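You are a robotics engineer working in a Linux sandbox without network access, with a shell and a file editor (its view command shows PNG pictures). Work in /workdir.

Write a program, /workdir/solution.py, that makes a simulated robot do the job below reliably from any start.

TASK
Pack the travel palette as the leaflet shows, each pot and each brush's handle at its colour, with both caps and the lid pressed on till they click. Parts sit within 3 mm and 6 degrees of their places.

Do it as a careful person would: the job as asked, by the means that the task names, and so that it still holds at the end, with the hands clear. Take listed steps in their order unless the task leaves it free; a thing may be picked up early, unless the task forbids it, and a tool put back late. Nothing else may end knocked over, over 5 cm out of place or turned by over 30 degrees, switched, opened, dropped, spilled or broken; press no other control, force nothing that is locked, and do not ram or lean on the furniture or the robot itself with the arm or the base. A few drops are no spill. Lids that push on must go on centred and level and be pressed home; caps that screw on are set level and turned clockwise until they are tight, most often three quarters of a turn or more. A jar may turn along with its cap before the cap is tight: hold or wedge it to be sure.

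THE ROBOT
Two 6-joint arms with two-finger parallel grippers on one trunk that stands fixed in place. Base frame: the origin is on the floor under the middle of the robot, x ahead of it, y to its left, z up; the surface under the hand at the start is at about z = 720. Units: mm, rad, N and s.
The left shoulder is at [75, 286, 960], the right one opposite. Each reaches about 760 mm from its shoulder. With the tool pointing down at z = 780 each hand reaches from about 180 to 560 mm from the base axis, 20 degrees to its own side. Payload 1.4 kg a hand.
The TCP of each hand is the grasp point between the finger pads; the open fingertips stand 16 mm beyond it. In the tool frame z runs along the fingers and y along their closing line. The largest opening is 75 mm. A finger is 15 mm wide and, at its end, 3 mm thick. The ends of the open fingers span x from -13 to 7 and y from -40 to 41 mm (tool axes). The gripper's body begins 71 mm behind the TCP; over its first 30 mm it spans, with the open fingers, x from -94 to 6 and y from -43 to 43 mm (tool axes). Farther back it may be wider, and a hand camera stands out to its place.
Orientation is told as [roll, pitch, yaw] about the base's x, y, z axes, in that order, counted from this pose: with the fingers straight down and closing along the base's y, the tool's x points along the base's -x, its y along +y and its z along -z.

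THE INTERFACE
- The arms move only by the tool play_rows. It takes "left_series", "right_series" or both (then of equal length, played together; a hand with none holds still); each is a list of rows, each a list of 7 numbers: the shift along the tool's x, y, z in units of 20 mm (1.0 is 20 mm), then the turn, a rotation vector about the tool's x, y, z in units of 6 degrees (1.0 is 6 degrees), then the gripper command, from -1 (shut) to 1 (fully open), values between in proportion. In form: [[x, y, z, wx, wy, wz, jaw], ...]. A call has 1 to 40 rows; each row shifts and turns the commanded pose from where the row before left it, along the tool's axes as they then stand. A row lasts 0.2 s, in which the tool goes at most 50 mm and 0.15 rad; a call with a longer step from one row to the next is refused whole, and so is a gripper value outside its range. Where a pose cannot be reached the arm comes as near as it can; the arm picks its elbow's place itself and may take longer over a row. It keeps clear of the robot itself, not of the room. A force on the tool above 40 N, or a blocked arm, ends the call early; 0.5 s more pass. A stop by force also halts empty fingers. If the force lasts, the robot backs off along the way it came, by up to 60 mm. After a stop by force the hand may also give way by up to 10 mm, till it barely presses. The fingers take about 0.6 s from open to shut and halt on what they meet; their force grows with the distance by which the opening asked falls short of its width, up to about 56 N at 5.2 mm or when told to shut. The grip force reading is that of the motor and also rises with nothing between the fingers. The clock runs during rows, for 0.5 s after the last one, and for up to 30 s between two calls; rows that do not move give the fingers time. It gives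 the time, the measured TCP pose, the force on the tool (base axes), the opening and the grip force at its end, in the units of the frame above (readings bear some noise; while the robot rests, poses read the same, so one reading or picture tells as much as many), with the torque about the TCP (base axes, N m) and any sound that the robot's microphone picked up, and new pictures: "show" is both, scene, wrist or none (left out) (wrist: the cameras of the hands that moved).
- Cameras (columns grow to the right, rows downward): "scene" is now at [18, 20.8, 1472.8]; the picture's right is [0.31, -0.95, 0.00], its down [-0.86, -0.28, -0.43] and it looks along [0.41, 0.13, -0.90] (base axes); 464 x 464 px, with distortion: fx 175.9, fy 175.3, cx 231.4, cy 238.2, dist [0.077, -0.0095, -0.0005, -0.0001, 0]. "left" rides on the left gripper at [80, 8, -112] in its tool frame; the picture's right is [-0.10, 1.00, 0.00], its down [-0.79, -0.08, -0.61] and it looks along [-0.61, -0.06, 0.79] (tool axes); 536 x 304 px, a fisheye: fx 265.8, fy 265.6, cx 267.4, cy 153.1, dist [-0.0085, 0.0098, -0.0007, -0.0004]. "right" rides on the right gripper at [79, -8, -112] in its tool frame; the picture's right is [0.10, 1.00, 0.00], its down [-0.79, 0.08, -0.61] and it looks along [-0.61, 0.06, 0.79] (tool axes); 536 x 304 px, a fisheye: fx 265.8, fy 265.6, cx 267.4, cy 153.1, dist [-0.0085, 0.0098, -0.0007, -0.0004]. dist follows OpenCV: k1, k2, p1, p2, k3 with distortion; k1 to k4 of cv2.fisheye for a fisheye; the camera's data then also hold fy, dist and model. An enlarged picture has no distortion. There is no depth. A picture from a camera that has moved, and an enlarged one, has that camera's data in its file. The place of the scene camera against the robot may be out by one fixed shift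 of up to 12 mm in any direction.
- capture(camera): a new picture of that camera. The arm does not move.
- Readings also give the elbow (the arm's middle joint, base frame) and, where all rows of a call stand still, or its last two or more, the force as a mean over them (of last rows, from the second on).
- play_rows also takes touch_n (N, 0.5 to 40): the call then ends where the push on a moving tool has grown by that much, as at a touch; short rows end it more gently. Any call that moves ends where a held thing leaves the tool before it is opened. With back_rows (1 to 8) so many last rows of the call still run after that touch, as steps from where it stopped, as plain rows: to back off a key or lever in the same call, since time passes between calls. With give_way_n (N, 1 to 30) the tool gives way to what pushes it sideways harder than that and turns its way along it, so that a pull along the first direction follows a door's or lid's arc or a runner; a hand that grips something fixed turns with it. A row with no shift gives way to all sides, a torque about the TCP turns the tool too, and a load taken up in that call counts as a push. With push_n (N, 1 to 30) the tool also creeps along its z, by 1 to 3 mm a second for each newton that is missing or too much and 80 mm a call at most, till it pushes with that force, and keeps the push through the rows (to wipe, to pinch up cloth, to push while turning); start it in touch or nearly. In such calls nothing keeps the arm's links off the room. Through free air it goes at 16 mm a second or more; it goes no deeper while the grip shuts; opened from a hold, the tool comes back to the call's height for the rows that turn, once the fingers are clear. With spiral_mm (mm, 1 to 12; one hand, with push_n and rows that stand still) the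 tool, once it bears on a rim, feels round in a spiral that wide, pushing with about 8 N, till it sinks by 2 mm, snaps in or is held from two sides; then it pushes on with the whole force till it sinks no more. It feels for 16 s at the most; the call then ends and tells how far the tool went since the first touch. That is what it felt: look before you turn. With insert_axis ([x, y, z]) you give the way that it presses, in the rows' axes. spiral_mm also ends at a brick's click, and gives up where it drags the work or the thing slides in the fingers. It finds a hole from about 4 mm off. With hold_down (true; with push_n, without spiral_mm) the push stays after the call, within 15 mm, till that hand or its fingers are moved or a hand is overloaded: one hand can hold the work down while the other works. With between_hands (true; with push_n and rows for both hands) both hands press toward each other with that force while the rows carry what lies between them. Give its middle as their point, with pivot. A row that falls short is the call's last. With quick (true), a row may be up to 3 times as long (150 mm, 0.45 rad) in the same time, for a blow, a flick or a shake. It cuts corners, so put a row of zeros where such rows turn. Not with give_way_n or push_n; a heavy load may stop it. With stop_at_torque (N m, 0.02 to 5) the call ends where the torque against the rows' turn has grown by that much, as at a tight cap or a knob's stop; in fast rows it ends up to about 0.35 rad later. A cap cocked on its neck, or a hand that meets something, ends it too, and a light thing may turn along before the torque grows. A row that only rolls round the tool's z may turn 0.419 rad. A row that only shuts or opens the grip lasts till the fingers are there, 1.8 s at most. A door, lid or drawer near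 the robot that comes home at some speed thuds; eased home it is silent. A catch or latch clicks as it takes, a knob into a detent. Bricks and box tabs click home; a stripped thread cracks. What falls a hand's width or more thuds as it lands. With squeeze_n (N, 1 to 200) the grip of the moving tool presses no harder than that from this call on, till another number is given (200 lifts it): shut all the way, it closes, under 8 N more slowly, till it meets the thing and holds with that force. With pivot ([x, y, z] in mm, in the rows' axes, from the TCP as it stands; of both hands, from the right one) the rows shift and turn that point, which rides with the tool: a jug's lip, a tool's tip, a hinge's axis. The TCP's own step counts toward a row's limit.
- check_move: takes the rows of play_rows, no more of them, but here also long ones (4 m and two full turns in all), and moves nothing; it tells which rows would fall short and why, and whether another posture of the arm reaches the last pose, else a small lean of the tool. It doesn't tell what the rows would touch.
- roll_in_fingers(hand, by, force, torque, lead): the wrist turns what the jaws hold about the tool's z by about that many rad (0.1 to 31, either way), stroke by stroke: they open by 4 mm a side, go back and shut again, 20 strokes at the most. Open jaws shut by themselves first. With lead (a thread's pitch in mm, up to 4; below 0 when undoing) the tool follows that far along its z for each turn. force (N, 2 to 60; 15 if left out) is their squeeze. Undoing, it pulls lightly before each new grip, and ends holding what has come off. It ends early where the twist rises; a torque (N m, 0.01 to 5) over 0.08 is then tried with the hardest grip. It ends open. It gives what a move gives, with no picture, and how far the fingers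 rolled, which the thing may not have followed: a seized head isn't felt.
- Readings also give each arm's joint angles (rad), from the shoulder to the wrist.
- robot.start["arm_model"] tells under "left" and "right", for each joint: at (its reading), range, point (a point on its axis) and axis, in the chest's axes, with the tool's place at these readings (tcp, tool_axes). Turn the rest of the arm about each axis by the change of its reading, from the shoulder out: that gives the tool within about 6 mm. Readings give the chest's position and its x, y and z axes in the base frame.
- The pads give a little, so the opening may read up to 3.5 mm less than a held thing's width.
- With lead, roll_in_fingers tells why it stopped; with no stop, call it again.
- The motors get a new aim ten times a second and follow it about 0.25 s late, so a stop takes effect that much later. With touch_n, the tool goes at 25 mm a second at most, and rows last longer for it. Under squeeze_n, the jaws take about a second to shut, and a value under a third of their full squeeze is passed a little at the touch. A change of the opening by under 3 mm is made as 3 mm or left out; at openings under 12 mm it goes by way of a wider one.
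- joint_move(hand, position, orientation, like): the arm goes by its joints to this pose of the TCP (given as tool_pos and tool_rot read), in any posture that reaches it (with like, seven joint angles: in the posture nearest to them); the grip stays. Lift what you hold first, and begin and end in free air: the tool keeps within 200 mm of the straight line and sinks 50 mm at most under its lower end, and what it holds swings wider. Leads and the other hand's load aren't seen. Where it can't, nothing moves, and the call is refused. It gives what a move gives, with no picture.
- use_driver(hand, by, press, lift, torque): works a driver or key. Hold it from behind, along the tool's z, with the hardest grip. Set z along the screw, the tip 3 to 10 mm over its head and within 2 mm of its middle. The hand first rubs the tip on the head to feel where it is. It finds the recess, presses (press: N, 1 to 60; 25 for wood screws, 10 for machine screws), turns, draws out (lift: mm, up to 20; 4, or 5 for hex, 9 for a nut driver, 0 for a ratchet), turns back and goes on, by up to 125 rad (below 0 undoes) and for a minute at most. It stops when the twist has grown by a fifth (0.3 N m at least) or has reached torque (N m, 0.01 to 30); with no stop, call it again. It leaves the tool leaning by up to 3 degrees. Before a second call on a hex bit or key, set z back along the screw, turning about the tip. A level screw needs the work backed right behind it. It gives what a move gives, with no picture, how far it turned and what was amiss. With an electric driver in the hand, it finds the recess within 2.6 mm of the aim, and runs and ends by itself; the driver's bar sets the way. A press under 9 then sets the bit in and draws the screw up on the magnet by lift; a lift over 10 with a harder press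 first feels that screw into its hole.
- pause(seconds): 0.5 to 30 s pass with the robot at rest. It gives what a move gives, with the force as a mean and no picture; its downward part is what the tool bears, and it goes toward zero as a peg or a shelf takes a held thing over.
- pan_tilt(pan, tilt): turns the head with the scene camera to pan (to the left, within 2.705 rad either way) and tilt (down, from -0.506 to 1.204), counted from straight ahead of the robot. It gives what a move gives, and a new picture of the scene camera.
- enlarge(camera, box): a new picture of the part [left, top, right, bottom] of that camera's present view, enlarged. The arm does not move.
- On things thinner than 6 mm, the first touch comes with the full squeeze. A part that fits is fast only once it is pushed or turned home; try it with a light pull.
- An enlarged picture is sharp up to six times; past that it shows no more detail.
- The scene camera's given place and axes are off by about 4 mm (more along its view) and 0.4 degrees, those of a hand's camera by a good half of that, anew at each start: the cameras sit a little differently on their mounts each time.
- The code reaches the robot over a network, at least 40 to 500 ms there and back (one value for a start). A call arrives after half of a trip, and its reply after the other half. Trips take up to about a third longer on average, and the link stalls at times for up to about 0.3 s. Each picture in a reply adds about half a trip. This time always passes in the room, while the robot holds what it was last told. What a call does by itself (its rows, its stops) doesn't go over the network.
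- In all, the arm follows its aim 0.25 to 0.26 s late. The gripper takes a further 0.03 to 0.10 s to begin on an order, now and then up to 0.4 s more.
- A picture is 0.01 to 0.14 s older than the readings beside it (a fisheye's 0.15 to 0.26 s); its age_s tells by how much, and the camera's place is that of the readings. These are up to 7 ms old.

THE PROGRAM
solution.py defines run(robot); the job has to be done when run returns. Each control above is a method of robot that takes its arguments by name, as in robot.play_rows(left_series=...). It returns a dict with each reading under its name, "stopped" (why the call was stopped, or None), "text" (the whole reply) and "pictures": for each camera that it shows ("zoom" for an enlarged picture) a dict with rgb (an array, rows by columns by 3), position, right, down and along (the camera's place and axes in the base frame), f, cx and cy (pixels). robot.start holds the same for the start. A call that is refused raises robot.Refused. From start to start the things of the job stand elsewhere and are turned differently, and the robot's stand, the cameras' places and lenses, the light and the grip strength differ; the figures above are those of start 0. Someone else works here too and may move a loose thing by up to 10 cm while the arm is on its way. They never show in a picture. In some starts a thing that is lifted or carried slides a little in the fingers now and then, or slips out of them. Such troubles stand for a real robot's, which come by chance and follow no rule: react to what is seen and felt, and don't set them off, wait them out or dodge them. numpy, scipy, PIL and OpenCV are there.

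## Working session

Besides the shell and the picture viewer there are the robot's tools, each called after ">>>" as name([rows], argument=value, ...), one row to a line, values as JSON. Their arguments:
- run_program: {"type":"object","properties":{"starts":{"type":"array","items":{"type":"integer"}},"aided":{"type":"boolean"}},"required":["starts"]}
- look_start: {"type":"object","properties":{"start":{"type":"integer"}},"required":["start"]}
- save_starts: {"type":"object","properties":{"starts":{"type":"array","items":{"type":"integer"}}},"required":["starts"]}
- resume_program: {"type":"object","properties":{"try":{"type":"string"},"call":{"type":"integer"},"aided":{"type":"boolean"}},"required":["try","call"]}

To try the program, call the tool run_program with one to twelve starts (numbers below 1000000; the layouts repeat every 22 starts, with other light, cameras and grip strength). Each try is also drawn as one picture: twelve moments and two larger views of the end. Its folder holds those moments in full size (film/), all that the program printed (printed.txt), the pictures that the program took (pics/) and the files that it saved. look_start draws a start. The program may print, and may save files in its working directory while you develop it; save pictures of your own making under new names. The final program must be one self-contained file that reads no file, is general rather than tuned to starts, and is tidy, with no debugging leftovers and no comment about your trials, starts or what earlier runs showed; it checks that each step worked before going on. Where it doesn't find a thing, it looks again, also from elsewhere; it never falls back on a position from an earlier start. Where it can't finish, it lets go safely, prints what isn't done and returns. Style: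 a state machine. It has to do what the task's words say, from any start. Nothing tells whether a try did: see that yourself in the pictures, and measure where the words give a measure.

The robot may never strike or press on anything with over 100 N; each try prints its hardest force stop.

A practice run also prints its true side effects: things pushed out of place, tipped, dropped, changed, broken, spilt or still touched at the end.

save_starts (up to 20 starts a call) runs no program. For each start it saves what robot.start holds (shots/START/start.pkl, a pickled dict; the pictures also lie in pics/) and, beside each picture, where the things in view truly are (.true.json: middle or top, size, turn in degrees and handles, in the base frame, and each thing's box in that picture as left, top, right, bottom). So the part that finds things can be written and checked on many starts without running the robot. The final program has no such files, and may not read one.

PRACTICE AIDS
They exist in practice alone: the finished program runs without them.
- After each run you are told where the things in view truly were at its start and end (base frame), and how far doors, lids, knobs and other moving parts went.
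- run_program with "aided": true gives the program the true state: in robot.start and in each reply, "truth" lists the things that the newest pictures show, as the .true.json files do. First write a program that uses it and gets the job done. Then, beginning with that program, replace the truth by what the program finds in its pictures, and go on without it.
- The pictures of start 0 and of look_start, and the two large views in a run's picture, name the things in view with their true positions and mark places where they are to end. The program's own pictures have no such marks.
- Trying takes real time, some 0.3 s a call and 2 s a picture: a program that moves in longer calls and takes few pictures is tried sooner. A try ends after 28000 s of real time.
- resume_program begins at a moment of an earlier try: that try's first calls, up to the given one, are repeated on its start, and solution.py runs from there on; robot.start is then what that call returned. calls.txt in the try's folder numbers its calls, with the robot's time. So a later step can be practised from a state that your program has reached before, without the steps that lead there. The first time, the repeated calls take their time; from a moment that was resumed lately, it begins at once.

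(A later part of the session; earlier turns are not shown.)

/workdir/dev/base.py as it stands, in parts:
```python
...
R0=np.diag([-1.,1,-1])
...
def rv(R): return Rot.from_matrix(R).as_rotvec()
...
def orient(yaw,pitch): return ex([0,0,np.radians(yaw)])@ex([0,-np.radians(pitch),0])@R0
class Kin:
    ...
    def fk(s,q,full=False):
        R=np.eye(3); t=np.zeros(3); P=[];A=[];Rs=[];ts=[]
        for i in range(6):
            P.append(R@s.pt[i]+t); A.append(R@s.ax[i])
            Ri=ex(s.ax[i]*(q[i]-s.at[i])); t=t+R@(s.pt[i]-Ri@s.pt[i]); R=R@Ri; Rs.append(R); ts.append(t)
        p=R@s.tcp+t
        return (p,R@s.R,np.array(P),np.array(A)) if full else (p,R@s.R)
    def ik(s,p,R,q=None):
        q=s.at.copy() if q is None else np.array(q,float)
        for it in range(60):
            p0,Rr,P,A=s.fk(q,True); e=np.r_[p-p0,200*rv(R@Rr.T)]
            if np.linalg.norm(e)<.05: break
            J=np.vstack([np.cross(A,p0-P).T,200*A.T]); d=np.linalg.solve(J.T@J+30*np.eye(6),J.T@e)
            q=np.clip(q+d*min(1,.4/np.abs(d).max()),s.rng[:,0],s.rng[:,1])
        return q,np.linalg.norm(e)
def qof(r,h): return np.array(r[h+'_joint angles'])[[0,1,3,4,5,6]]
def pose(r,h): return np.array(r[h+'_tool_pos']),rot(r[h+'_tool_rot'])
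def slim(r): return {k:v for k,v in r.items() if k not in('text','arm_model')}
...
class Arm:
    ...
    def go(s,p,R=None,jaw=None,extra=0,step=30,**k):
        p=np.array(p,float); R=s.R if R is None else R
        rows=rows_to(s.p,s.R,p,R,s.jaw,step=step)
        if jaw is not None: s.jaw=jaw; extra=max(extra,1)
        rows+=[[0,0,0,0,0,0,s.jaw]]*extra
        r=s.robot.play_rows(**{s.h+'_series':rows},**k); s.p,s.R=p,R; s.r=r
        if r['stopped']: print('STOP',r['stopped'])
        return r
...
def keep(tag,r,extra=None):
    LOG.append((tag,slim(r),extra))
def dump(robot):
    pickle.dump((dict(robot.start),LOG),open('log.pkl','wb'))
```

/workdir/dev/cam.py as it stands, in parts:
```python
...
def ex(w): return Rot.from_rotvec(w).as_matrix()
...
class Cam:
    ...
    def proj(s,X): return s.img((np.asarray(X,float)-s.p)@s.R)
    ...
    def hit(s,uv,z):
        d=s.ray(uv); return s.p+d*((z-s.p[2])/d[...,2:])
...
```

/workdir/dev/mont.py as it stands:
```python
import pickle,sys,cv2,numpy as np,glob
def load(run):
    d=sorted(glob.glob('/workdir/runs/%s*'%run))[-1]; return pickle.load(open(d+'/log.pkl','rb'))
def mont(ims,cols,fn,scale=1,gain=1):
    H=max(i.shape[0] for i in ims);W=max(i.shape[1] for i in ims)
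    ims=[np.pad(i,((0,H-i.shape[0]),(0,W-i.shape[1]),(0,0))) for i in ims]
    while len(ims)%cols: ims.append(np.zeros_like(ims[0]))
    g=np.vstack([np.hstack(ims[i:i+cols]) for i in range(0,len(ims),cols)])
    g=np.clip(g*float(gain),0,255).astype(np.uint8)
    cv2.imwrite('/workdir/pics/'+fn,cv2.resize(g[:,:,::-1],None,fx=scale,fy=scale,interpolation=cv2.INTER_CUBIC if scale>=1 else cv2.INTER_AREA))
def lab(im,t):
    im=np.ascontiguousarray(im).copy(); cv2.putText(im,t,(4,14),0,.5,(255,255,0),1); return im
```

```bash
cd /workdir/dev; cat > bundle.py <<'E'
from cam import *
from mont import *
from scipy.ndimage import map_coordinates
from scipy.optimize import least_squares
import pickle,copy
P0=dict(zd=745,wx=75,wy0=122,wdy=54,wr=18.5,wxo=0,dx=46,dyo=0,dr=6.5,ex=-.5,ey=1.3,er=6,mx=35,my0=-59,my1=141,zt=755,lx=108,ly=155.5,ix=104.5,iy=152,dv0=-72,dv1=-68,zl=749,ox=111.5,oy=159,
  zf=733,bx=-72,by0=-86,bdy=26,br=8,bex=-.5,bey=1.5,ber=7.5,r0=33,r1=-50,rt=3,zr=750,zn=745,nw0=6,nw1=5.5,zw=733,zm=738,ex2=.5,ey2=-1.3,bex2=.5,bey2=-1.5)
def circ(cx,cy,z,r,n):
    a=(np.arange(n)+.5)*2*np.pi/n; return np.c_[cx+r*np.cos(a),cy+r*np.sin(a),z+0*a],np.c_[-np.sin(a),np.cos(a),0*a]
def line(a,b,n):
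    a=np.array(a,float);b=np.array(b,float);t=((np.arange(n)+1)/(n+1))[:,None]; return a+(b-a)*t,np.tile((b-a)/np.linalg.norm(b-a),(n,1))
def rect(x0,x1,y0,y1,z,n):
    C=[(x0,y0,z),(x1,y0,z),(x1,y1,z),(x0,y1,z)]; return [line(C[i],C[(i+1)%4],n) for i in range(4)]
def two(cx,cy,z,r1,e1,r2,e2):
    a,ta=circ(cx+e1[0],cy+e1[1],z,r1,16); b,tb=circ(cx+e2[0],cy+e2[1],z,r2,16)
    m=(np.arange(16)+.5)*22.5; k=(m>30)&(m<200); k2=(m>225)|(m<5)
    return np.vstack([a[k],b[k2]]),np.vstack([ta[k],tb[k2]])
def model(P):
    g=type('o',(),P); E=[]
    def add(n,l):
        for e in (l if isinstance(l,list) else [l]): E.append((n,*e))
    for s in(1,-1):
        for i in range(4):
            y=g.wy0-i*g.wdy
            add('well',circ(s*g.wx+g.wxo,y,g.zd,g.wr,24)); add('wellb',circ(s*g.wx+g.wxo,y,g.zw,g.wr,16))
            add('dot',two(s*g.dx+g.wxo,y+g.dyo,g.zd,g.dr,(g.ex,g.ey),g.er,(g.ex2,g.ey2)))
    for i in range(3):
        y=g.by0-i*g.bdy; add('bdot',two(g.bx,y,g.zf,g.br,(g.bex,g.bey),g.ber,(g.bex2,g.bey2)))
    add('mix',rect(-g.mx,g.mx,g.my0,g.my1,g.zd,16)); add('mixb',rect(-g.mx,g.mx,g.my0,g.my1,g.zm,10))
    add('lip',rect(-g.lx,g.lx,-g.ly,g.ly,g.zt,24)); add('lipi',rect(-g.ix,g.ix,-g.iy,g.iy,g.zt,24))
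    add('ledge',rect(-g.ox,g.ox,-g.oy,g.oy,g.zl,24)); add('foot',rect(-g.ox,g.ox,-g.oy,g.oy,729,24))
    for y in(g.dv0,g.dv1): add('div',line((-g.ix,y,g.zt),(g.ix,y,g.zt),16))
    for x,nw in((g.r0,g.nw0),(g.r1,g.nw1)):
        for i in range(3):
            y=g.by0-i*g.bdy
            for sx in(-1,1):
                add('notch',line((x+sx*g.rt,y-nw,g.zn),(x+sx*g.rt,y+nw,g.zn),3))
                add('notchs',line((x-g.rt,y+sx*nw,g.zr),(x+g.rt,y+sx*nw,g.zr),2))
                if i<2: add('tooth',line((x+sx*g.rt,y-nw,g.zr),(x+sx*g.rt,y-g.bdy+nw,g.zr),3))
    return np.concatenate([[n]*len(x) for n,x,t in E]),np.vstack([x for n,x,t in E]),np.vstack([t for n,x,t in E])
def visible(P,names,X,cp):
    g=type('o',(),P); B=[(-g.ox,g.ox,-g.oy,-g.iy,729,g.zl),(-g.ox,g.ox,g.iy,g.oy,729,g.zl),(-g.ox,-g.ix,-g.oy,g.oy,729,g.zl),(g.ix,g.ox,-g.oy,g.oy,729,g.zl),
      (-g.lx,g.lx,-g.ly,-g.iy,729,g.zt),(-g.lx,g.lx,g.iy,g.ly,729,g.zt),(-g.lx,-g.ix,-g.ly,g.ly,729,g.zt),(g.ix,g.lx,-g.ly,g.ly,729,g.zt),(-g.ix,g.ix,g.dv0,g.dv1,729,g.zt)]
    for x,nw in((g.r0,g.nw0),(g.r1,g.nw1)):
        B.append((x-g.rt,x+g.rt,-g.iy,g.dv0,729,g.zn))
        for i in range(-1,3): y=g.by0-i*g.bdy; B.append((x-g.rt,x+g.rt,y-g.bdy+nw,min(y-nw,g.dv0),729,g.zr))
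    B=np.array(B); lo=B[:,0::2]+.05; hi=B[:,1::2]-.05; d=cp-X; d/=np.linalg.norm(d,axis=1)[:,None]
    t0=(lo[None]-X[:,None])/d[:,None]; t1=(hi[None]-X[:,None])/d[:,None]
    tn=np.minimum(t0,t1).max(2); tf=np.maximum(t0,t1).min(2); ok=~((tf>tn)&(tf>0)).any(1)
    Q=X+d*((g.zd-X[:,2])/d[:,2])[:,None]
    wy=g.wy0-np.round((g.wy0-X[:,1])/g.wdy)*g.wdy
    ok&=~((names=='wellb')&(np.hypot(np.abs(Q[:,0])-g.wx,Q[:,1]-wy)>g.wr-2))
    ok&=~((names=='mixb')&((np.abs(Q[:,0])>g.mx-1.5)&(np.abs(X[:,0])>g.mx-.1)|((Q[:,1]<g.my0+1.5)|(Q[:,1]>g.my1-1.5))))
    return ok
def search(c,X,T,R):
    uv=c.proj(X); t=c.proj(X+.1*T)-uv; t/=np.linalg.norm(t,axis=1)[:,None]; n=np.c_[-t[:,1],t[:,0]]
    s=np.arange(-R-1,R+1.1,.5); S=uv[:,None,None]+n[:,None,None]*s[None,:,None,None]+t[:,None,None]*np.array([-1.5,0,1.5])[None,None,:,None]
    S=S.reshape(len(X),-1,2).astype(np.float32); v=cv2.remap(c.sm,S[...,0],S[...,1],cv2.INTER_LINEAR).reshape(len(X),len(s),3,3).mean(2)
    G=np.linalg.norm(v[:,2:]-v[:,:-2],axis=2); k=np.argmax(G[:,1:-1],1)+1; i=np.arange(len(X)); a,b,d=G[i,k-1],G[i,k],G[i,k+1]
    off=s[k+1]+.5*np.clip(.5*(a-d)/np.minimum(a-2*b+d,-1e-6),-1,1); h,w=c.sm.shape[:2]
    ok=(b>=a)&(b>=d)&(b>4)&(uv>R+2).all(1)&(uv<[w-R-3,h-R-3]).all(1)&(((X-c.p)@c.R)[:,2]>20)
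    ok&=c.free[np.clip(uv[:,1],0,h-1).astype(int),np.clip(uv[:,0],0,w-1).astype(int)]
    return uv+n*off[:,None],n,ok
def moved(c,x):
    d=copy.copy(c); d.p=c.p+x[:3]; d.R=ex(x[3:]/200)@c.R; return d
def fit(c,P,Rs,use=None):
    names,X,T=model(P)
    for R in Rs:
        m,n,ok=search(c,X,T,R); ok&=visible(P,names,X,c.p)
        if use: ok&=np.isin(names,use)
        if ok.sum()<20: return c,ok,np.ones(1)*9
        f=lambda x:((moved(c,x).proj(X[ok])-m[ok])*n[ok]).sum(1)
        o=least_squares(f,np.zeros(6),loss='cauchy',f_scale=max(.5,R/6)); c=moved(c,o.x)
    return c,ok,o.fun
def prep(c,wrist=True):
    c.sm=cv2.GaussianBlur(c.rgb.astype(np.float32),(0,0),.8); c.free=np.ones(c.rgb.shape[:2],bool)
    if wrist:
        dark=(c.sm.max(2)<.42*np.percentile(c.sm.max(2),80)).astype(np.uint8); dark=cv2.morphologyEx(dark,cv2.MORPH_OPEN,np.ones((5,5)))
        n,l=cv2.connectedComponents(dark); m=np.isin(l,[i for i in np.unique(l[-1]) if i]); c.free=cv2.dilate(m.astype(np.uint8),np.ones((13,13)))==0
    return c
COL={(1,0):(35,60,205),(1,2):(60,125,40),(1,3):(210,25,30),(-1,1):(105,45,35),(-1,2):(225,125,35),(-1,3):(250,215,25),('b',1):(105,30,90),('b',2):(240,105,30)}
def coarse(c,P):
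    g=type('o',(),P); im=c.sm+8; ch=im/im.sum(2,keepdims=True); pts=[]
    for k,col in COL.items():
        X=np.array([k[0]*g.dx,g.wy0-k[1]*g.wdy,g.zd] if k[0]!='b' else [g.bx,g.by0-k[1]*g.bdy,g.zf]); col=np.array(col)+10.; col/=col.sum()
        d=np.linalg.norm(ch-col,axis=2); m=(d<.42*np.linalg.norm(col-1/3)).astype(np.uint8); n,l,st,ce=cv2.connectedComponentsWithStats(m); best=None
        for i in range(1,n):
            if st[i,4]<30: continue
            ys,xs=np.nonzero(l==i); Q=c.hit(np.c_[xs,ys],X[2])[:,:2]; sd=np.sqrt(np.linalg.eigvalsh(np.cov(Q.T)))*2; e=np.linalg.norm(Q.mean(0)-X[:2])
            r0=7 if k[0]!='b' else 8.5
            if .65*r0<sd[0] and sd[1]<1.35*r0 and e<35 and (best is None or e<best[0]): best=(e,ce[i])
        if best: pts.append((X,best[1]))
    if len(pts)<2: return None
    X=np.array([p[0] for p in pts]);U=np.array([p[1] for p in pts])
    o=least_squares(lambda x:np.r_[(moved(c,x).proj(X)-U).ravel(),x/8],np.zeros(6),loss='soft_l1')
    return moved(c,o.x)
def draw(c,P):
    names,X,T=model(P); ok=visible(P,names,X,c.p); im=cv2.resize(c.rgb,None,fx=2,fy=2,interpolation=cv2.INTER_CUBIC)
    for u in c.proj(X[ok]):
        if np.abs(u).max()<1e4: cv2.circle(im,tuple(((u*2+.5)*8).astype(int)),10,(255,0,0),-1,cv2.LINE_AA,3)
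    return im
if __name__=='__main__':
    P=dict(P0); cams=[]
    for run in['007_start2','007_start5']:
        st,L=load(run)
        for t,r,e in L:
            if t not in('left','right'): continue
            c=prep(Cam(r['pictures']['zoom'],e[1])); c=coarse(c,P)
            if c is None: continue
            c,ok,res=fit(c,P,[6,5,4,3],['well','dot','mix','bdot'])
            if ok.sum()>130 and np.median(np.abs(res))<.8: cams.append(c)
    print(len(cams)); cams=cams[::2]
    keys=[k for k in P if k not in('ox','oy')]
    for R in[7,6,5,4,3,2.5,2,2]:
        names,X,T=model(P); H=np.eye(len(keys))*.02; b=np.zeros(len(keys)); dX=[(model({**P,k:P[k]+.01})[1]-X)/.01 for k in keys]; allr=[];alln=[]
        for j,c in enumerate(cams):
            c,ok,res=fit(c,P,[3],['well','dot','mix','bdot'] if R>4 else None); cams[j]=c
            m,n,ok=search(c,X,T,R); ok&=visible(P,names,X,c.p); f=lambda c,X:((c.proj(X[ok])-m[ok])*n[ok]).sum(1); r=f(c,X); w=1/(1+(r/max(.5,R/4))**2)
            A=np.array([(f(moved(c,np.eye(6)[i]*.01),X)-r)/.01 for i in range(6)]).T; B=np.array([(f(c,X+.01*d)-r)/.01 for d in dX]).T
            AW=A.T*w; S=np.linalg.solve(AW@A,AW@np.c_[B,r]); Bp=np.c_[B,r]-A@S; H+=(Bp[:,:-1].T*w)@Bp[:,:-1]; b+=(Bp[:,:-1].T*w)@Bp[:,-1]; allr.append(r);alln.append(names[ok])
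        d=-np.linalg.solve(H,b)
        for k,v in zip(keys,d): P[k]=float(P[k]+v)
        r=np.concatenate(allr);n=np.concatenate(alln); print(R,{str(k):round(float(np.median(np.abs(r[n==k]))),2) for k in np.unique(n)})
    print({k:round(v,2) for k,v in P.items()}); pickle.dump(P,open('P.pkl','wb'))
    mont([draw(c,P) for c in (cams[3],cams[-1])],2,'r.png',scale=.75)
E
time python3 bundle.py
```

```text
110
7 {'bdot': 1.15, 'div': 1.39, 'dot': 0.58, 'foot': 2.29, 'ledge': 1.73, 'lip': 2.11, 'lipi': 1.07, 'mix': 0.36, 'mixb': 4.24, 'notch': 3.06, 'notchs': 0.99, 'tooth': 3.32, 'well': 0.45, 'wellb': 1.8}
6 {'bdot': 0.51, 'div': 0.92, 'dot': 0.29, 'foot': 1.16, 'ledge': 0.81, 'lip': 1.41, 'lipi': 0.85, 'mix': 0.23, 'mixb': 2.08, 'notch': 1.82, 'notchs': 0.38, 'tooth': 2.04, 'well': 0.17, 'wellb': 0.69}
5 {'bdot': 0.13, 'div': 0.9, 'dot': 0.23, 'foot': 0.93, 'ledge': 0.49, 'lip': 1.22, 'lipi': 0.74, 'mix': 0.14, 'notch': 0.62, 'notchs': 0.27, 'tooth': 0.57, 'well': 0.15, 'wellb': 0.5}
4 {'bdot': 0.1, 'div': 0.75, 'dot': 0.22, 'foot': 0.68, 'ledge': 0.64, 'lip': 0.66, 'lipi': 0.47, 'mix': 0.16, 'notch': 0.23, 'notchs': 0.17, 'tooth': 0.18, 'well': 0.18, 'wellb': 0.39}
3 {'bdot': 0.09, 'div': 0.4, 'dot': 0.23, 'foot': 0.53, 'ledge': 0.64, 'lip': 0.3, 'lipi': 0.21, 'mix': 0.16, 'mixb': 0.85, 'notch': 0.23, 'notchs': 0.15, 'tooth': 0.17, 'well': 0.18, 'wellb': 0.37}
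2.5 {'bdot': 0.09, 'div': 0.14, 'dot': 0.24, 'foot': 0.61, 'ledge': 0.62, 'lip': 0.25, 'lipi': 0.15, 'mix': 0.15, 'notch': 0.22, 'notchs': 0.14, 'tooth': 0.17, 'well': 0.17, 'wellb': 0.36}
2 {'bdot': 0.09, 'div': 0.1, 'dot': 0.25, 'foot': 0.64, 'ledge': 0.56, 'lip': 0.15, 'lipi': 0.1, 'mix': 0.13, 'notch': 0.22, 'notchs': 0.13, 'tooth': 0.17, 'well': 0.16, 'wellb': 0.36}
2 {'bdot': 0.09, 'div': 0.1, 'dot': 0.25, 'foot': 0.69, 'ledge': 0.52, 'lip': 0.15, 'lipi': 0.08, 'mix': 0.13, 'notch': 0.22, 'notchs': 0.13, 'tooth': 0.18, 'well': 0.15, 'wellb': 0.37}
{'zd': 746.07, 'wx': 75.66, 'wy0': 125.49, 'wdy': 54.57, 'wr': 18.33, 'wxo': 0.09, 'dx': 46.05, 'dyo': -0.06, 'dr': 6.25, 'ex': 0.31, 'ey': 1.32, 'er': 5.84, 'mx': 34.5, 'my0': -57.52, 'my1': 144.8, 'zt': 757.0, 'lx': 108.17, 'ly': 154.58, 'ix': 104.67, 'iy': 154.58, 'dv0': -70.74, 'dv1': -67.16, 'zl': 745.77, 'ox': 111.5, 'oy': 159, 'zf': 735.49, 'bx': -73.82, 'by0': -84.63, 'bdy': 26.24, 'br': 7.95, 'bex': -1.86, 'bey': 1.24, 'ber': 7.39, 'r0': 34.91, 'r1': -47.64, 'rt': 2.88, 'zr': 750.96, 'zn': 744.71, 'nw0': 6.54, 'nw1': 5.51, 'zw': 735.25, 'zm': 744.99, 'ex2': 1.79, 'ey2': -1.38, 'bex2': 0.04, 'bey2': -1.92}
real	0m33.984s
user	0m36.645s
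sys	0m1.901s
```

View /workdir/pics/r.png

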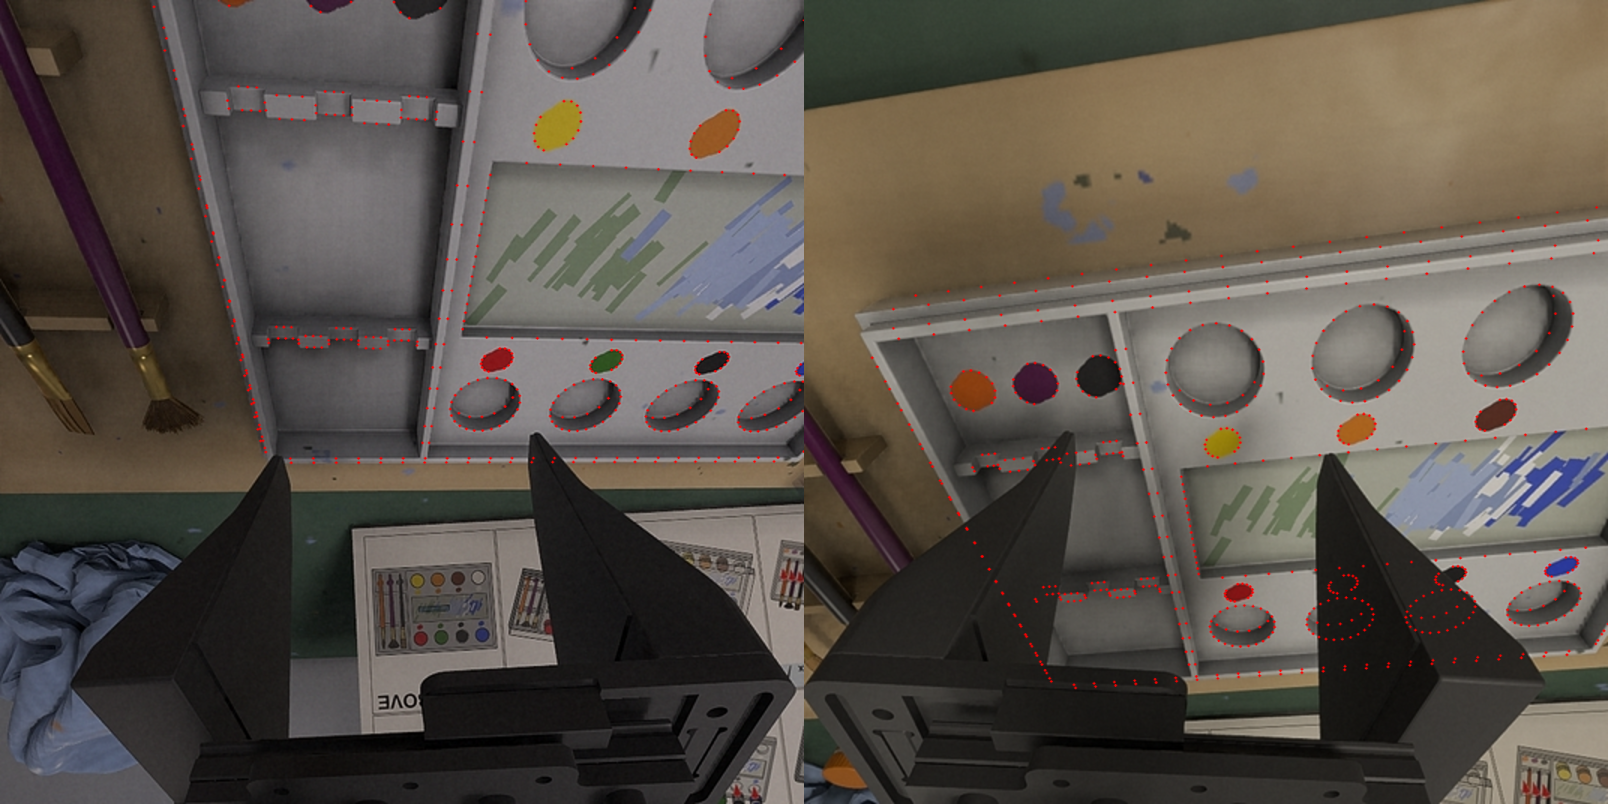

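```bash
cd /workdir/dev; python3 - <<'E'
s=open('bundle.py').read()
s=s.replace("P=dict(P0); cams=[]","""P=pickle.load(open('P.pkl','rb')); cams=[]
    for k in P: P[k]=P[k]*.991 if k[0]!='z' else 755+(P[k]-757)*.991
    for k in('wy0','my0','my1','dv0','dv1','by0'): P[k]-=2
    P.update(wx=75,wdy=54,ly=155.0,iy=151.5,ox=111.5,oy=159,zl=747,zb=729,zm=735,wxo=0)""")
s=s.replace("keys=[k for k in P if k not in('ox','oy')]","keys=[k for k in P if k not in('wx','zt','wxo')]").replace("g.oy,729,24","g.oy,g.zb,24").replace("open('P.pkl','wb')","open('P2.pkl','wb')").replace("[7,6,5,4,3,2.5,2,2]","[4.5,4.5,4.5,4.1,3,3,2.5,2,2,2]").replace("cams=cams[::2]","").replace("(cams[3],cams[-1])],2,'r.png',scale=.75","(cams[0],cams[-1])],2,'r.png',scale=.75")
open('bundle.py','w').write(s)
E
time python3 bundle.py | tail -3
```

```text
2 {'bdot': 0.08, 'div': 0.1, 'dot': 0.26, 'foot': 0.16, 'ledge': 0.24, 'lip': 0.23, 'lipi': 0.09, 'mix': 0.14, 'mixb': 0.3, 'notch': 0.22, 'notchs': 0.12, 'tooth': 0.2, 'well': 0.13, 'wellb': 0.38}
2 {'bdot': 0.08, 'div': 0.1, 'dot': 0.26, 'foot': 0.16, 'ledge': 0.22, 'lip': 0.22, 'lipi': 0.09, 'mix': 0.14, 'mixb': 0.31, 'notch': 0.22, 'notchs': 0.12, 'tooth': 0.2, 'well': 0.13, 'wellb': 0.38}
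{'zd': 744.19, 'wx': 75, 'wy0': 122.56, 'wdy': 54.07, 'wr': 18.16, 'wxo': 0, 'dx': 45.65, 'dyo': -0.06, 'dr': 6.18, 'ex': 0.35, 'ey': 1.31, 'er': 5.8, 'mx': 34.24, 'my0': -58.74, 'my1': 141.61, 'zt': 755.0, 'lx': 107.26, 'ly': 154.98, 'ix': 103.77, 'iy': 151.36, 'dv0': -71.87, 'dv1': -68.33, 'zl': 746.41, 'ox': 111.2, 'oy': 159.09, 'zf': 733.79, 'bx': -73.22, 'by0': -85.63, 'bdy': 25.99, 'br': 7.87, 'bex': -1.88, 'bey': 1.24, 'ber': 7.31, 'r0': 34.45, 'r1': -47.31, 'rt': 2.87, 'zr': 749.13, 'zn': 742.97, 'nw0': 6.48, 'nw1': 5.44, 'zw': 733.47, 'zm': 736.68, 'ex2': 1.83, 'ey2': -1.37, 'bex2': 0.01, 'bey2': -1.91, 'zb': 728.76}
real	0m45.814s
user	1m4.320s
sys	0m1.645s
```

View /workdir/pics/r.png

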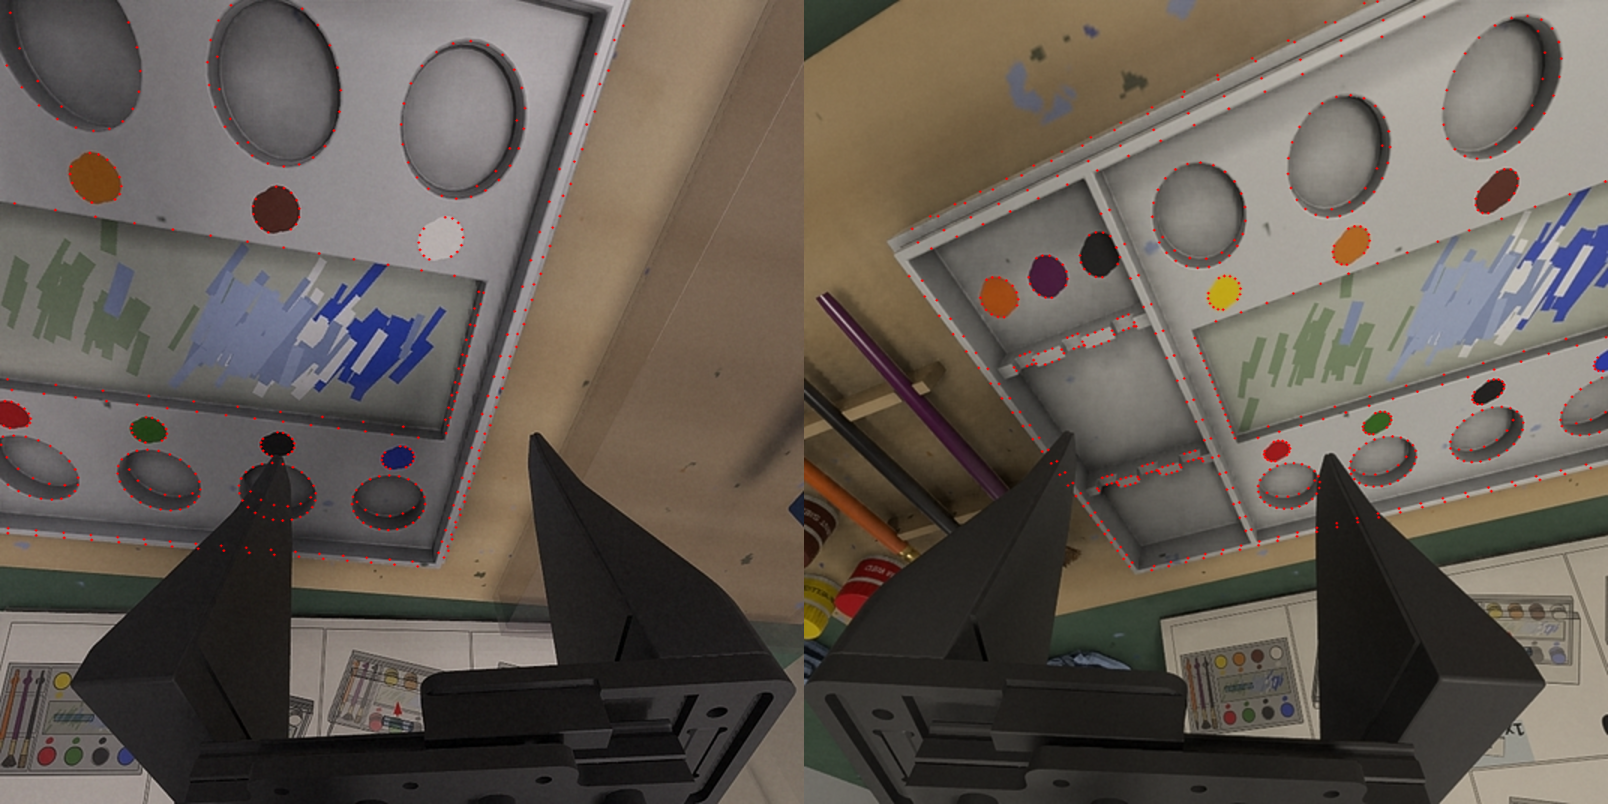

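```bash
cd /workdir/dev; cat > poses.py <<'E'
from bundle import *
P=pickle.load(open('P2.pkl','rb')); out={}
for run in['007_start2','007_start5','007_start13']:
    st,L=load(run); D=[]
    for t,r,e in L:
        if t.startswith('scene'): continue
        c0=prep(Cam(r['pictures']['zoom'],e[1])); c=coarse(c0,P)
        if c is None: continue
        c,ok,res=fit(c,P,[6,5,4,3],['well','dot','mix','bdot']); c,ok,res=fit(c,P,[2,2])
        if ok.sum()>130 and np.median(np.abs(res))<.35: D.append(dict(t=t,h=t.split('_')[0],r=e[0],c=e[1],cmd=e[2:],p0=c0.p+e[1],R0=c0.R,p=c.p+e[1],R=c.R,n=ok.sum()))
    st.pop('pictures'); out[run]=(st,D); print(run,len(D),len(L))
pickle.dump(out,open('poses.pkl','wb'))
E
python3 poses.py; cat > kfit.py <<'E'
from base import *
from scipy.optimize import least_squares
out=pickle.load(open('poses.pkl','rb'))
for run,(st,D) in out.items():
  for h in('left','right'):
    K=Kin(st,h); d=[x for x in D if x['h']==h]
    for x in d:
        x['q']=qof(x['r'],h); tp,tR=pose(x['r'],h); x['cp']=tR.T@(x['p0']-tp); x['cR']=tR.T@x['R0']; x['tp']=tp;x['tR']=tR
        x['TR']=x['R']@x['cR'].T; x['TP']=x['p']-x['TR']@x['cp']
    E=np.array([np.r_[x['TP']-x['tp'],np.degrees(rv(x['TR']@x['tR'].T))] for x in d])
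    print(run,h,len(d),'mean',E.mean(0),'sd',E.std(0),'mount',np.mean([x['cp'] for x in d],0),np.std([x['cp'] for x in d],0))
    if h=='left' and run=='007_start2':
        for x,e in list(zip(d,E))[:24]:
            q,_=K.ik(x['TP'],x['TR'],x['q']); print('  ',x['t'],x['q'],e,np.round((q-x['q'])*1000))
E
python3 kfit.py
```

```text
007_start2 113 116
007_start5 114 116
007_start13 109 116
007_start2 left 72 mean [-1.19  1.53  1.23  1.58  0.89  1.57] sd [2.32 3.45 1.43 0.38 0.58 0.6 ] mount [  78.64    8.01 -110.91] [0.22 0.24 0.18]
   left [0.12 0.56 1.75 0.73 1.61 0.35] [-4.17 -5.14  4.29  1.36  1.3   1.36] [ 22.   2. -22.  47.  24.  42.]
   left [0.18 0.65 1.56 1.   1.55 0.3 ] [1.73 1.54 2.24 1.88 0.28 1.64] [  4.  12. -28.  27.  29.  34.]
   left [0.35 0.8  1.28 0.97 1.62 0.49] [-3.23  4.45  2.51  1.67  1.32  1.24] [ -1.  10. -26.  49.  21.  18.]
   left [0.64 0.85 1.18 1.03 1.57 0.03] [0.88 7.15 2.64 2.11 0.57 2.72] [ -8.  18. -39.  53.  26.  38.]
   left_s [0.64 0.86 1.16 1.04 1.57 0.02] [-1.54  4.42  2.68  2.1   0.64  1.51] [ -0.  17. -36.  51.  25.  25.]
   left_s [0.64 0.86 1.16 1.04 1.57 0.02] [-0.25  5.06  3.01  2.03  0.57  1.62] [ -4.  17. -39.  52.  25.  25.]
   left_s [0.64 0.86 1.18 1.04 1.57 0.02] [-1.61  4.17  2.61  2.1   0.61  1.48] [  0.  15. -34.  49.  24.  25.]
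   left_s [0.64 0.86 1.16 1.04 1.57 0.02] [-1.35  6.4   1.87  2.07  0.74  1.65] [ -4.  14. -29.  48.  22.  23.]
   left [0.58 0.63 1.57 0.59 1.93 0.76] [-2.61 -0.2  -0.45  1.39  1.03  0.68] [  7.  19. -34.  49.  15.  15.]
   left [ 0.34  0.49  1.89  0.29  1.4  -0.32] [-5.11  1.78 -1.74  1.34  1.93  2.71] [  9.   7. -14.  40.  33.  48.]
   left [0.64 0.7  1.38 0.86 1.77 0.77] [ 1.25  5.26  0.17  1.68 -0.03  0.44] [ -2.   8. -14.  24.  25.   1.]
   left [ 0.19  0.37  1.94  0.43  1.45 -0.28] [-5.4  -3.22 -0.23  1.03  1.98  2.43] [ 20.   8. -19.  42.  32.  54.]
   left_s [ 0.18  0.37  1.94  0.43  1.45 -0.29] [-5.1   0.61 -0.05  0.89  1.81  1.74] [  7.   4. -14.  38.  22.  32.]
   left_s [ 0.18  0.37  1.94  0.43  1.45 -0.29] [-4.65  0.48 -0.08  0.87  1.79  1.73] [  6.   6. -16.  40.  21.  30.]
   left_s [ 0.17  0.37  1.94  0.43  1.44 -0.3 ] [-5.08  0.14 -0.29  0.86  1.83  1.72] [  9.   5. -16.  38.  24.  31.]
   left_s [ 0.17  0.37  1.94  0.43  1.44 -0.29] [-4.73  2.29 -0.33  0.85  1.84  1.96] [  3.   6. -15.  39.  21.  29.]
   left [0.45 0.37 1.89 0.48 1.67 0.24] [-1.22  6.08 -0.62  1.36  1.12  1.26] [ -6.  10. -18.  37.  18.  11.]
   left [0.17 0.72 1.5  0.9  1.59 0.8 ] [ 0.26 -1.99  2.54  1.66  1.3   0.94] [ 13.  23. -51.  56.  26.  31.]
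   left [0.24 0.18 2.07 0.71 1.66 0.45] [ 1.91 -1.02  0.53  1.18  1.37  2.39] [ 10.  30. -43.  42.  23.  47.]
   left [0.81 0.63 1.48 0.89 1.96 1.24] [ 2.42  6.34  1.29  1.84 -0.16  1.21] [ -5.  10. -24.  38.  26.  13.]
   left_s [0.8  0.65 1.46 0.9  1.97 1.24] [ 1.4   1.72  0.73  1.78 -0.11  1.37] [  4.  24. -44.  51.  25.  27.]
   left_s [0.81 0.65 1.46 0.9  1.97 1.24] [ 2.91  2.54  1.07  1.7  -0.19  1.52] [ -1.  23. -44.  50.  26.  27.]
   left_s [0.81 0.64 1.48 0.89 1.97 1.24] [ 1.9   1.68  0.9   1.77 -0.16  1.38] [  2.  25. -44.  49.  26.  27.]
   left_s [0.81 0.64 1.46 0.9  1.97 1.25] [ 2.06  4.16 -0.32  1.91 -0.01  1.52] [ -2.  24. -37.  48.  28.  25.]
007_start2 right 41 mean [ 0.75 -5.37 -0.97 -0.63  1.3  -2.66] sd [3.06 2.45 1.61 0.35 0.4  0.66] mount [  78.56   -8.12 -111.91] [0.24 0.27 0.28]
007_start5 left 72 mean [-4.17 -5.34  7.86 -0.49 -2.79 -1.34] sd [2.16 2.26 1.53 0.37 0.32 0.25] mount [  78.63    8.02 -110.89] [0.36 0.35 0.26]
007_start5 right 42 mean [-0.52  4.73  1.08 -0.63 -2.46  1.39] sd [1.   1.14 1.34 0.25 0.2  0.35] mount [  78.41   -8.05 -111.95] [0.42 0.31 0.32]
007_start13 left 72 mean [ 2.82 12.4  -5.28  3.1   4.38 -0.28] sd [3.71 4.37 2.54 1.04 0.53 0.2 ] mount [  78.72    8.01 -110.89] [0.44 0.4  0.41]
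007_start13 right 37 mean [-4.67  6.29 -2.71  0.3  -2.75  1.05] sd [1.17 1.56 1.25 0.22 0.15 0.16] mount [  78.54   -8.07 -111.79] [0.33 0.3  0.36]
```

```bash
cd /workdir/dev; cat > kfit2.py <<'E'
from base import *
from scipy.optimize import least_squares
out=pickle.load(open('poses.pkl','rb'))
def grav(K,q):
    p,R,P,A=K.fk(q,True); com=[(1,(P[1]+P[2])/2,1.4),(2,(P[2]+P[3])/2,1.0),(3,P[4],.45),(4,P[5],.4),(5,p-R@[40,0,90],.7)]
    return np.array([sum(m*np.cross(c-P[j],[0,0,-9.81])@A[j] for i,c,m in com if i>=j) for j in range(6)])/1000
for run,(st,D) in out.items():
  for h in('left','right'):
    K=Kin(st,h); d=[x for x in D if x['h']==h]
    for x in d:
        tp,tR=pose(x['r'],h); x['q'],_=K.ik(tp,tR,qof(x['r'],h)); x['cp']=tR.T@(x['p0']-tp); x['cR']=tR.T@x['R0']; x['g']=grav(K,x['q'])
    cp=np.mean([x['cp'] for x in d],0); cR=Rot.from_matrix([x['cR'] for x in d]).mean().as_matrix()
    Js=[];Es=[]
    for x in d:
        p,R,P,A=K.fk(x['q'],True); pc=p+R@cp; Rc=R@cR; tip=x['p']-x['R']@cR.T@cp
        J=np.vstack([np.cross(A,p-P).T,100*A.T]); e=np.r_[tip-p,100*rv(x['R']@Rc.T)]
        M=np.zeros((6,6)); M[:3,:3]=R; M[3:,3:]=100*R; M[:3,3:]=np.cross(R.T,p-pc).T
        B=np.zeros((6,6)); B[:3,:3]=np.eye(3); B[3:,3:]=100*np.eye(3); B[:3,3:]=np.cross(np.eye(3),p-P[0]).T
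        L=np.zeros((6,2)); L[:3,0]=(P[2]-P[1])/264; L[:3,1]=(P[3]-P[2])/252
        x['J']=J;Js.append(np.hstack([J,J*x['g'],M,B,L,J*np.tanh(x['g']/.05)]));Es.append(e)
    Js=np.array(Js);Es=np.array(Es)
    for name,sd in(('off',[.04]*6+[0]*6+[2]*3+[.004]*3+[0]*14),('off+g',[.04]*6+[.02]*6+[2]*3+[.004]*3+[0]*14),('+sign',[.04]*6+[.02]*6+[2]*3+[.004]*3+[0]*8+[0,0,0,.01,.01,.01]),('all',[.04]*6+[.02]*6+[2]*3+[.004]*3+[3]*3+[.01]*3+[3,3]+[0,0,0,.01,.01,.01])):
        sd=np.array(sd); A=Js*sd; H=np.eye(len(sd)); b=0
        for x,a,e in zip(d,A,Es):
            W=np.linalg.inv(x['J']@np.diag(np.array([5,2,2,3,3,5])**2*1e-6)@x['J'].T+np.diag([.4,.4,.4,.1,.1,.1])**2); H+=a.T@W@a; b=b+a.T@W@e
        s=np.linalg.solve(H,b); res=Es-A@s; rq=np.array([np.linalg.solve(x['J'].T@x['J']+np.eye(6)*300,x['J'].T@r) for x,r in zip(d,res)])
        print(run[4:],h,name,'res',res.std(0)*[1,1,1,.57,.57,.57],'q',np.round(rq.std(0)*1e3,1))
        if name=='all': v=s*sd; print('     off',np.round(v[:6]*1e3),'g',np.round(v[6:12]*1e3,1),'mount',v[12:15],np.round(v[15:18]*1e3),'base',v[18:21],np.round(v[21:24]*1e3),v[24:26],np.round(v[26:]*1e3))
E
python3 kfit2.py
```

```text
start2 left off res [1.61 2.98 1.15 0.16 0.35 0.54] q [7.8 5.1 8.5 6.5 4.4 9.4]
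start2 left off+g res [1.43 3.1  0.8  0.17 0.31 0.53] q [7.9 5.1 8.  6.5 3.9 9.4]
start2 left +sign res [1.42 3.09 0.79 0.17 0.3  0.53] q [7.8 5.1 8.  6.4 3.9 9.4]
start2 left all res [1.03 1.93 0.62 0.14 0.28 0.53] q [5.2 4.6 6.5 5.5 3.8 8.9]
     off [ 2.  4. -0. 15. 23. 28.] g [ 0.  -0.1 -1.2 12.7 22.5  0.3] mount [ 1.88 -2.42 -2.72] [ 1. -6.  1.] base [10.69 -3.   -2.83] [-0. -6. -0.] [-2.02 -3.92] [ 0.  0.  0. 20.  2.  2.]
start2 right off res [1.48 2.08 1.13 0.22 0.36 0.61] q [ 4.   6.1 10.4  7.8  4.3 11.9]
start2 right off+g res [1.34 2.05 1.12 0.2  0.3  0.61] q [ 4.   6.1 10.5  7.7  3.1 12. ]
start2 right +sign res [1.34 2.05 1.12 0.2  0.3  0.61] q [ 4.   6.1 10.5  7.7  3.2 12. ]
start2 right all res [1.5  1.84 0.93 0.19 0.29 0.62] q [ 4.   5.3  9.1  6.8  3.2 11.5]
     off [  0.  50. -33.   6.  -6.  49.] g [ 0.  -3.   8.3  6.6 34.3  0.1] mount [1.34 2.65 1.18] [ 6. -1. -1.] base [11.06 -1.72  5.84] [ 2. -5.  0.] [ 0.25 -6.69] [ 0.  0.  0. -2.  0.  0.]
start5 left off res [1.23 2.75 2.01 0.24 0.22 0.2 ] q [ 6.7  5.6 10.3  9.1  3.4  7.3]
start5 left off+g res [1.1  2.77 0.88 0.19 0.25 0.21] q [6.7 5.7 9.3 6.5 3.5 7.2]
start5 left +sign res [1.13 2.76 0.88 0.19 0.24 0.21] q [6.7 5.7 9.3 6.4 3.4 7.2]
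start5 left all res [0.84 0.93 0.54 0.11 0.14 0.19] q [2.8 2.3 4.  3.  2.1 3.7]
     off [  3.   6.  -0. -62.   9. -22.] g [ 0.   0.3  1.9  4.8 17.6 -0. ] mount [ 0.7  -0.08 -6.3 ] [ 2. -3.  0.] base [-9.   -2.76  2.64] [ -1. -13.  -0.] [-1.07 -1.45] [ 0.  0.  0.  7.  1. -0.]
start5 right off res [1.39 1.31 1.37 0.21 0.21 0.2 ] q [3.4 3.1 5.1 5.3 2.2 4.6]
start5 right off+g res [1.44 1.25 1.24 0.19 0.22 0.2 ] q [3.4 3.1 5.1 4.4 2.2 4.6]
start5 right +sign res [1.44 1.25 1.24 0.19 0.22 0.2 ] q [3.4 3.1 5.1 4.4 2.2 4.6]
start5 right all res [1.08 1.06 1.16 0.17 0.19 0.21] q [2.6 2.  3.8 3.1 1.5 3.8]
     off [ 10.  17.   1. -37.  28. -16.] g [ 0.  -0.7  2.1  9.8  1.9  0.1] mount [0.37 1.33 1.19] [-1.  1. -1.] base [-3.7   1.77  4.05] [  0. -13.   1.] [ 0.5  -1.73] [ 0.  0.  0. -5.  1.  0.]
start13 left off res [1.99 3.84 2.15 0.24 0.21 0.21] q [ 9.   4.2 12.1 10.6  3.8  9.8]
start13 left off+g res [2.   3.99 1.59 0.2  0.29 0.2 ] q [ 9.1  4.5 11.7  7.6  3.9  9.9]
start13 left +sign res [2.03 3.98 1.58 0.19 0.3  0.2 ] q [ 9.1  4.5 11.7  7.6  3.7  9.9]
start13 left all res [1.75 1.42 0.99 0.1  0.17 0.16] q [3.5 4.1 8.9 3.  1.6 4.4]
     off [ -8.   1. -17. 120.  -3. -10.] g [ 0.   2.2 -5.4  1.3  6.6  0.1] mount [-2.24 -2.58  2.38] [ 8. -4.  1.] base [14.22  2.02 -3.83] [  6. -11.   1.] [-2.9   1.47] [ 0.  0.  0.  8. -0.  0.]
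start13 right off res [1.16 2.01 1.59 0.18 0.15 0.15] q [4.8 4.4 8.1 5.3 2.  4.1]
start13 right off+g res [1.25 2.   1.1  0.12 0.17 0.15] q [4.9 4.8 7.9 4.5 1.8 4.2]
start13 right +sign res [1.25 2.   1.1  0.12 0.17 0.15] q [4.9 4.8 7.9 4.5 1.9 4.2]
start13 right all res [0.8  0.78 0.65 0.09 0.1  0.13] q [2.5 1.7 1.8 1.6 1.4 1.1]
     off [  3. -11.  21. -50.   8. -16.] g [ 0.   1.2 -2.1  5.3  5.1 -0. ] mount [3.76 2.32 1.23] [ 3. -4. -1.] base [-7.89  1.68  0.66] [ -7. -11.   0.] [-0.63 -1.44] [ 0.  0.  0. -1. -0. -0.]
```

```bash
cd /workdir/dev && cat > e4.py <<'E'
def run(robot):
    L=Arm(robot,'left'); Rr=Arm(robot,'right')
    L.go([200,480,1000])
    r=robot.pan_tilt(pan=0,tilt=0.8); sc=r['pictures']['scene']
    def shot(tag,pts):
        for k,(X,hw) in enumerate(pts):
            d=np.array(X)-sc['position']; v=np.array([d@sc['right'],d@sc['down'],d@sc['along']])
            u,w=cv2.projectPoints(v[None],np.zeros(3),np.zeros(3),np.array([[sc['f'],0,sc['cx']],[0,sc['fy'],sc['cy']],[0,0,1]]),sc['dist'])[0].ravel(); hw=hw*sc['f']/v[2]
            keep(tag+str(k),robot.enlarge(camera='scene',box=[int(u-hw),int(w-hw),int(u+hw),int(w+hw)]),slim(Rr.r))
    def show(tag,p,z,y):
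        z=np.array(z,float);z/=np.linalg.norm(z); y=np.array(y,float);y-=z*(y@z);y/=np.linalg.norm(y); R=np.array([np.cross(y,z),y,z]).T
        q,e=Rr.K.ik(np.array(p,float),R); print(tag,q,e)
        Rr.go(p,R); p,R=pose(Rr.r,'right'); shot(tag,[(p+R@[0,0,-70],150),(p+R@[0,0,-25],55)])
    Rr.go([380,-150,1100],orient(0,30))
    a=sc['along']
    show('side',[330,10,1190],[0,1,0],a)
    Rr.go(Rr.p,jaw=-1); p,R=pose(Rr.r,'right'); shot('sideshut',[(p+R@[0,0,-25],55)])
    Rr.go(Rr.p,jaw=0)
    show('back',[330,10,1190],[0,1,0],[.7,0,-.1])
    show('back2',[330,10,1190],[0,1,0],-np.array(sc['down']))
    dump(robot)
E
cat base.py e4.py > ../solution.py
```

```text
(no output)
```

>>> run_program(starts=[5])

```text
start 5: the program ran to its end; ended at 17 s after 15 calls; force stops 0; side effects: none; picture: runs/008_start5/film.png
truly, at the start (base frame, mm): cobalt blue pot middle [347.0, -278.0, 745.0], turned 93.0 degrees; lamp black pot middle [626.0, -354.0, 737.0], turned 84.0 degrees; sap green pot middle [415.0, -332.0, 747.0], turned -90.0 degrees; cadmium red pot middle [480.0, -265.0, 747.0], turned -90.0 degrees; titanium white pot middle [350.0, -332.0, 745.0], turned -90.0 degrees; burnt sienna pot middle [415.0, -265.0, 747.0], turned -90.0 degrees; raw sienna pot middle [617.0, -264.0, 738.0], turned -120.0 degrees; lemon yellow pot middle [480.0, -332.0, 747.0], turned -90.0 degrees; short flat brush middle [408.0, -166.0, 749.0], turned -90.0 degrees; fan blender brush middle [407.0, -119.0, 749.0], turned -90.0 degrees; sable brush middle [408.0, -211.0, 749.0], turned -90.0 degrees; blue pot cap middle [266.0, -242.0, 735.0], turned 147.0 degrees; white pot cap middle [285.0, -332.0, 735.0], turned -90.0 degrees; travel palette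 lid middle [415.0, 395.0, 753.0], turned 0.0 degrees; palette tray middle [415.0, 80.0, 742.0], turned -90.0 degrees; palette board middle [415.0, 80.0, 735.0], turned -90.0 degrees
truly, at the end (base frame, mm): cobalt blue pot middle [347.0, -278.0, 745.0], turned 93.0 degrees; lamp black pot middle [626.0, -354.0, 737.0], turned 84.0 degrees; sap green pot middle [415.0, -332.0, 747.0], turned -90.0 degrees; cadmium red pot middle [480.0, -265.0, 747.0], turned -90.0 degrees; titanium white pot middle [350.0, -332.0, 745.0], turned -90.0 degrees; burnt sienna pot middle [415.0, -265.0, 747.0], turned -90.0 degrees; raw sienna pot middle [617.0, -264.0, 738.0], turned -120.0 degrees; lemon yellow pot middle [480.0, -332.0, 747.0], turned -90.0 degrees; short flat brush middle [408.0, -166.0, 749.0], turned -90.0 degrees; fan blender brush middle [407.0, -119.0, 749.0], turned -90.0 degrees; sable brush middle [408.0, -211.0, 749.0], turned -90.0 degrees; blue pot cap middle [266.0, -242.0, 735.0], turned 147.0 degrees; white pot cap middle [285.0, -332.0, 735.0], turned -90.0 degrees; travel palette lid middle [415.0, 395.0, 753.0], turned 0.0 degrees; palette tray middle [415.0, 80.0, 742.0], turned -90.0 degrees; palette board middle [415.0, 80.0, 735.0], turned -90.0 degrees
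side [0.37 2.06 0.03 1.54 0.03 0.29] 560.5370455056441
back [ 0.47 -0.03  2.25 -0.65  0.47  2.06] 250.05355506031984
back2 [ 0.44 -0.01  2.09 -0.51  0.44  2.06] 63.34630133929888
```

```bash
cd /workdir/dev; cat ../runs/008*/printed.txt | cut -c1-200; python3 -c "
from mont import *
from cam import *
from base import pose
st,L=load('008'); ims=[]
for t,r,e in L:
    if t.startswith('back') and not t.startswith('back2'): continue
    c=Cam(r['pictures']['zoom']); p,R=pose(e,'right'); im=cv2.resize(np.clip(255*(c.rgb/255.)**.55,0,255).astype(np.uint8),None,fx=1.15,fy=1.15)
    for a,col in zip(np.eye(3),[(255,0,0),(0,255,0),(0,128,255)]):
        for k in range(-15,10): cv2.circle(im,tuple((c.proj(p+R@a*k*10)*1.15).astype(int)),2 if k%5==0 else 1,col,-1)
    ims.append(lab(im,t))
mont(ims,3,'m2.png')
"
```

```text
side [0.37 2.06 0.03 1.54 0.03 0.29] 560.5370455056441
back [ 0.47 -0.03  2.25 -0.65  0.47  2.06] 250.05355506031984
back2 [ 0.44 -0.01  2.09 -0.51  0.44  2.06] 63.34630133929888
```

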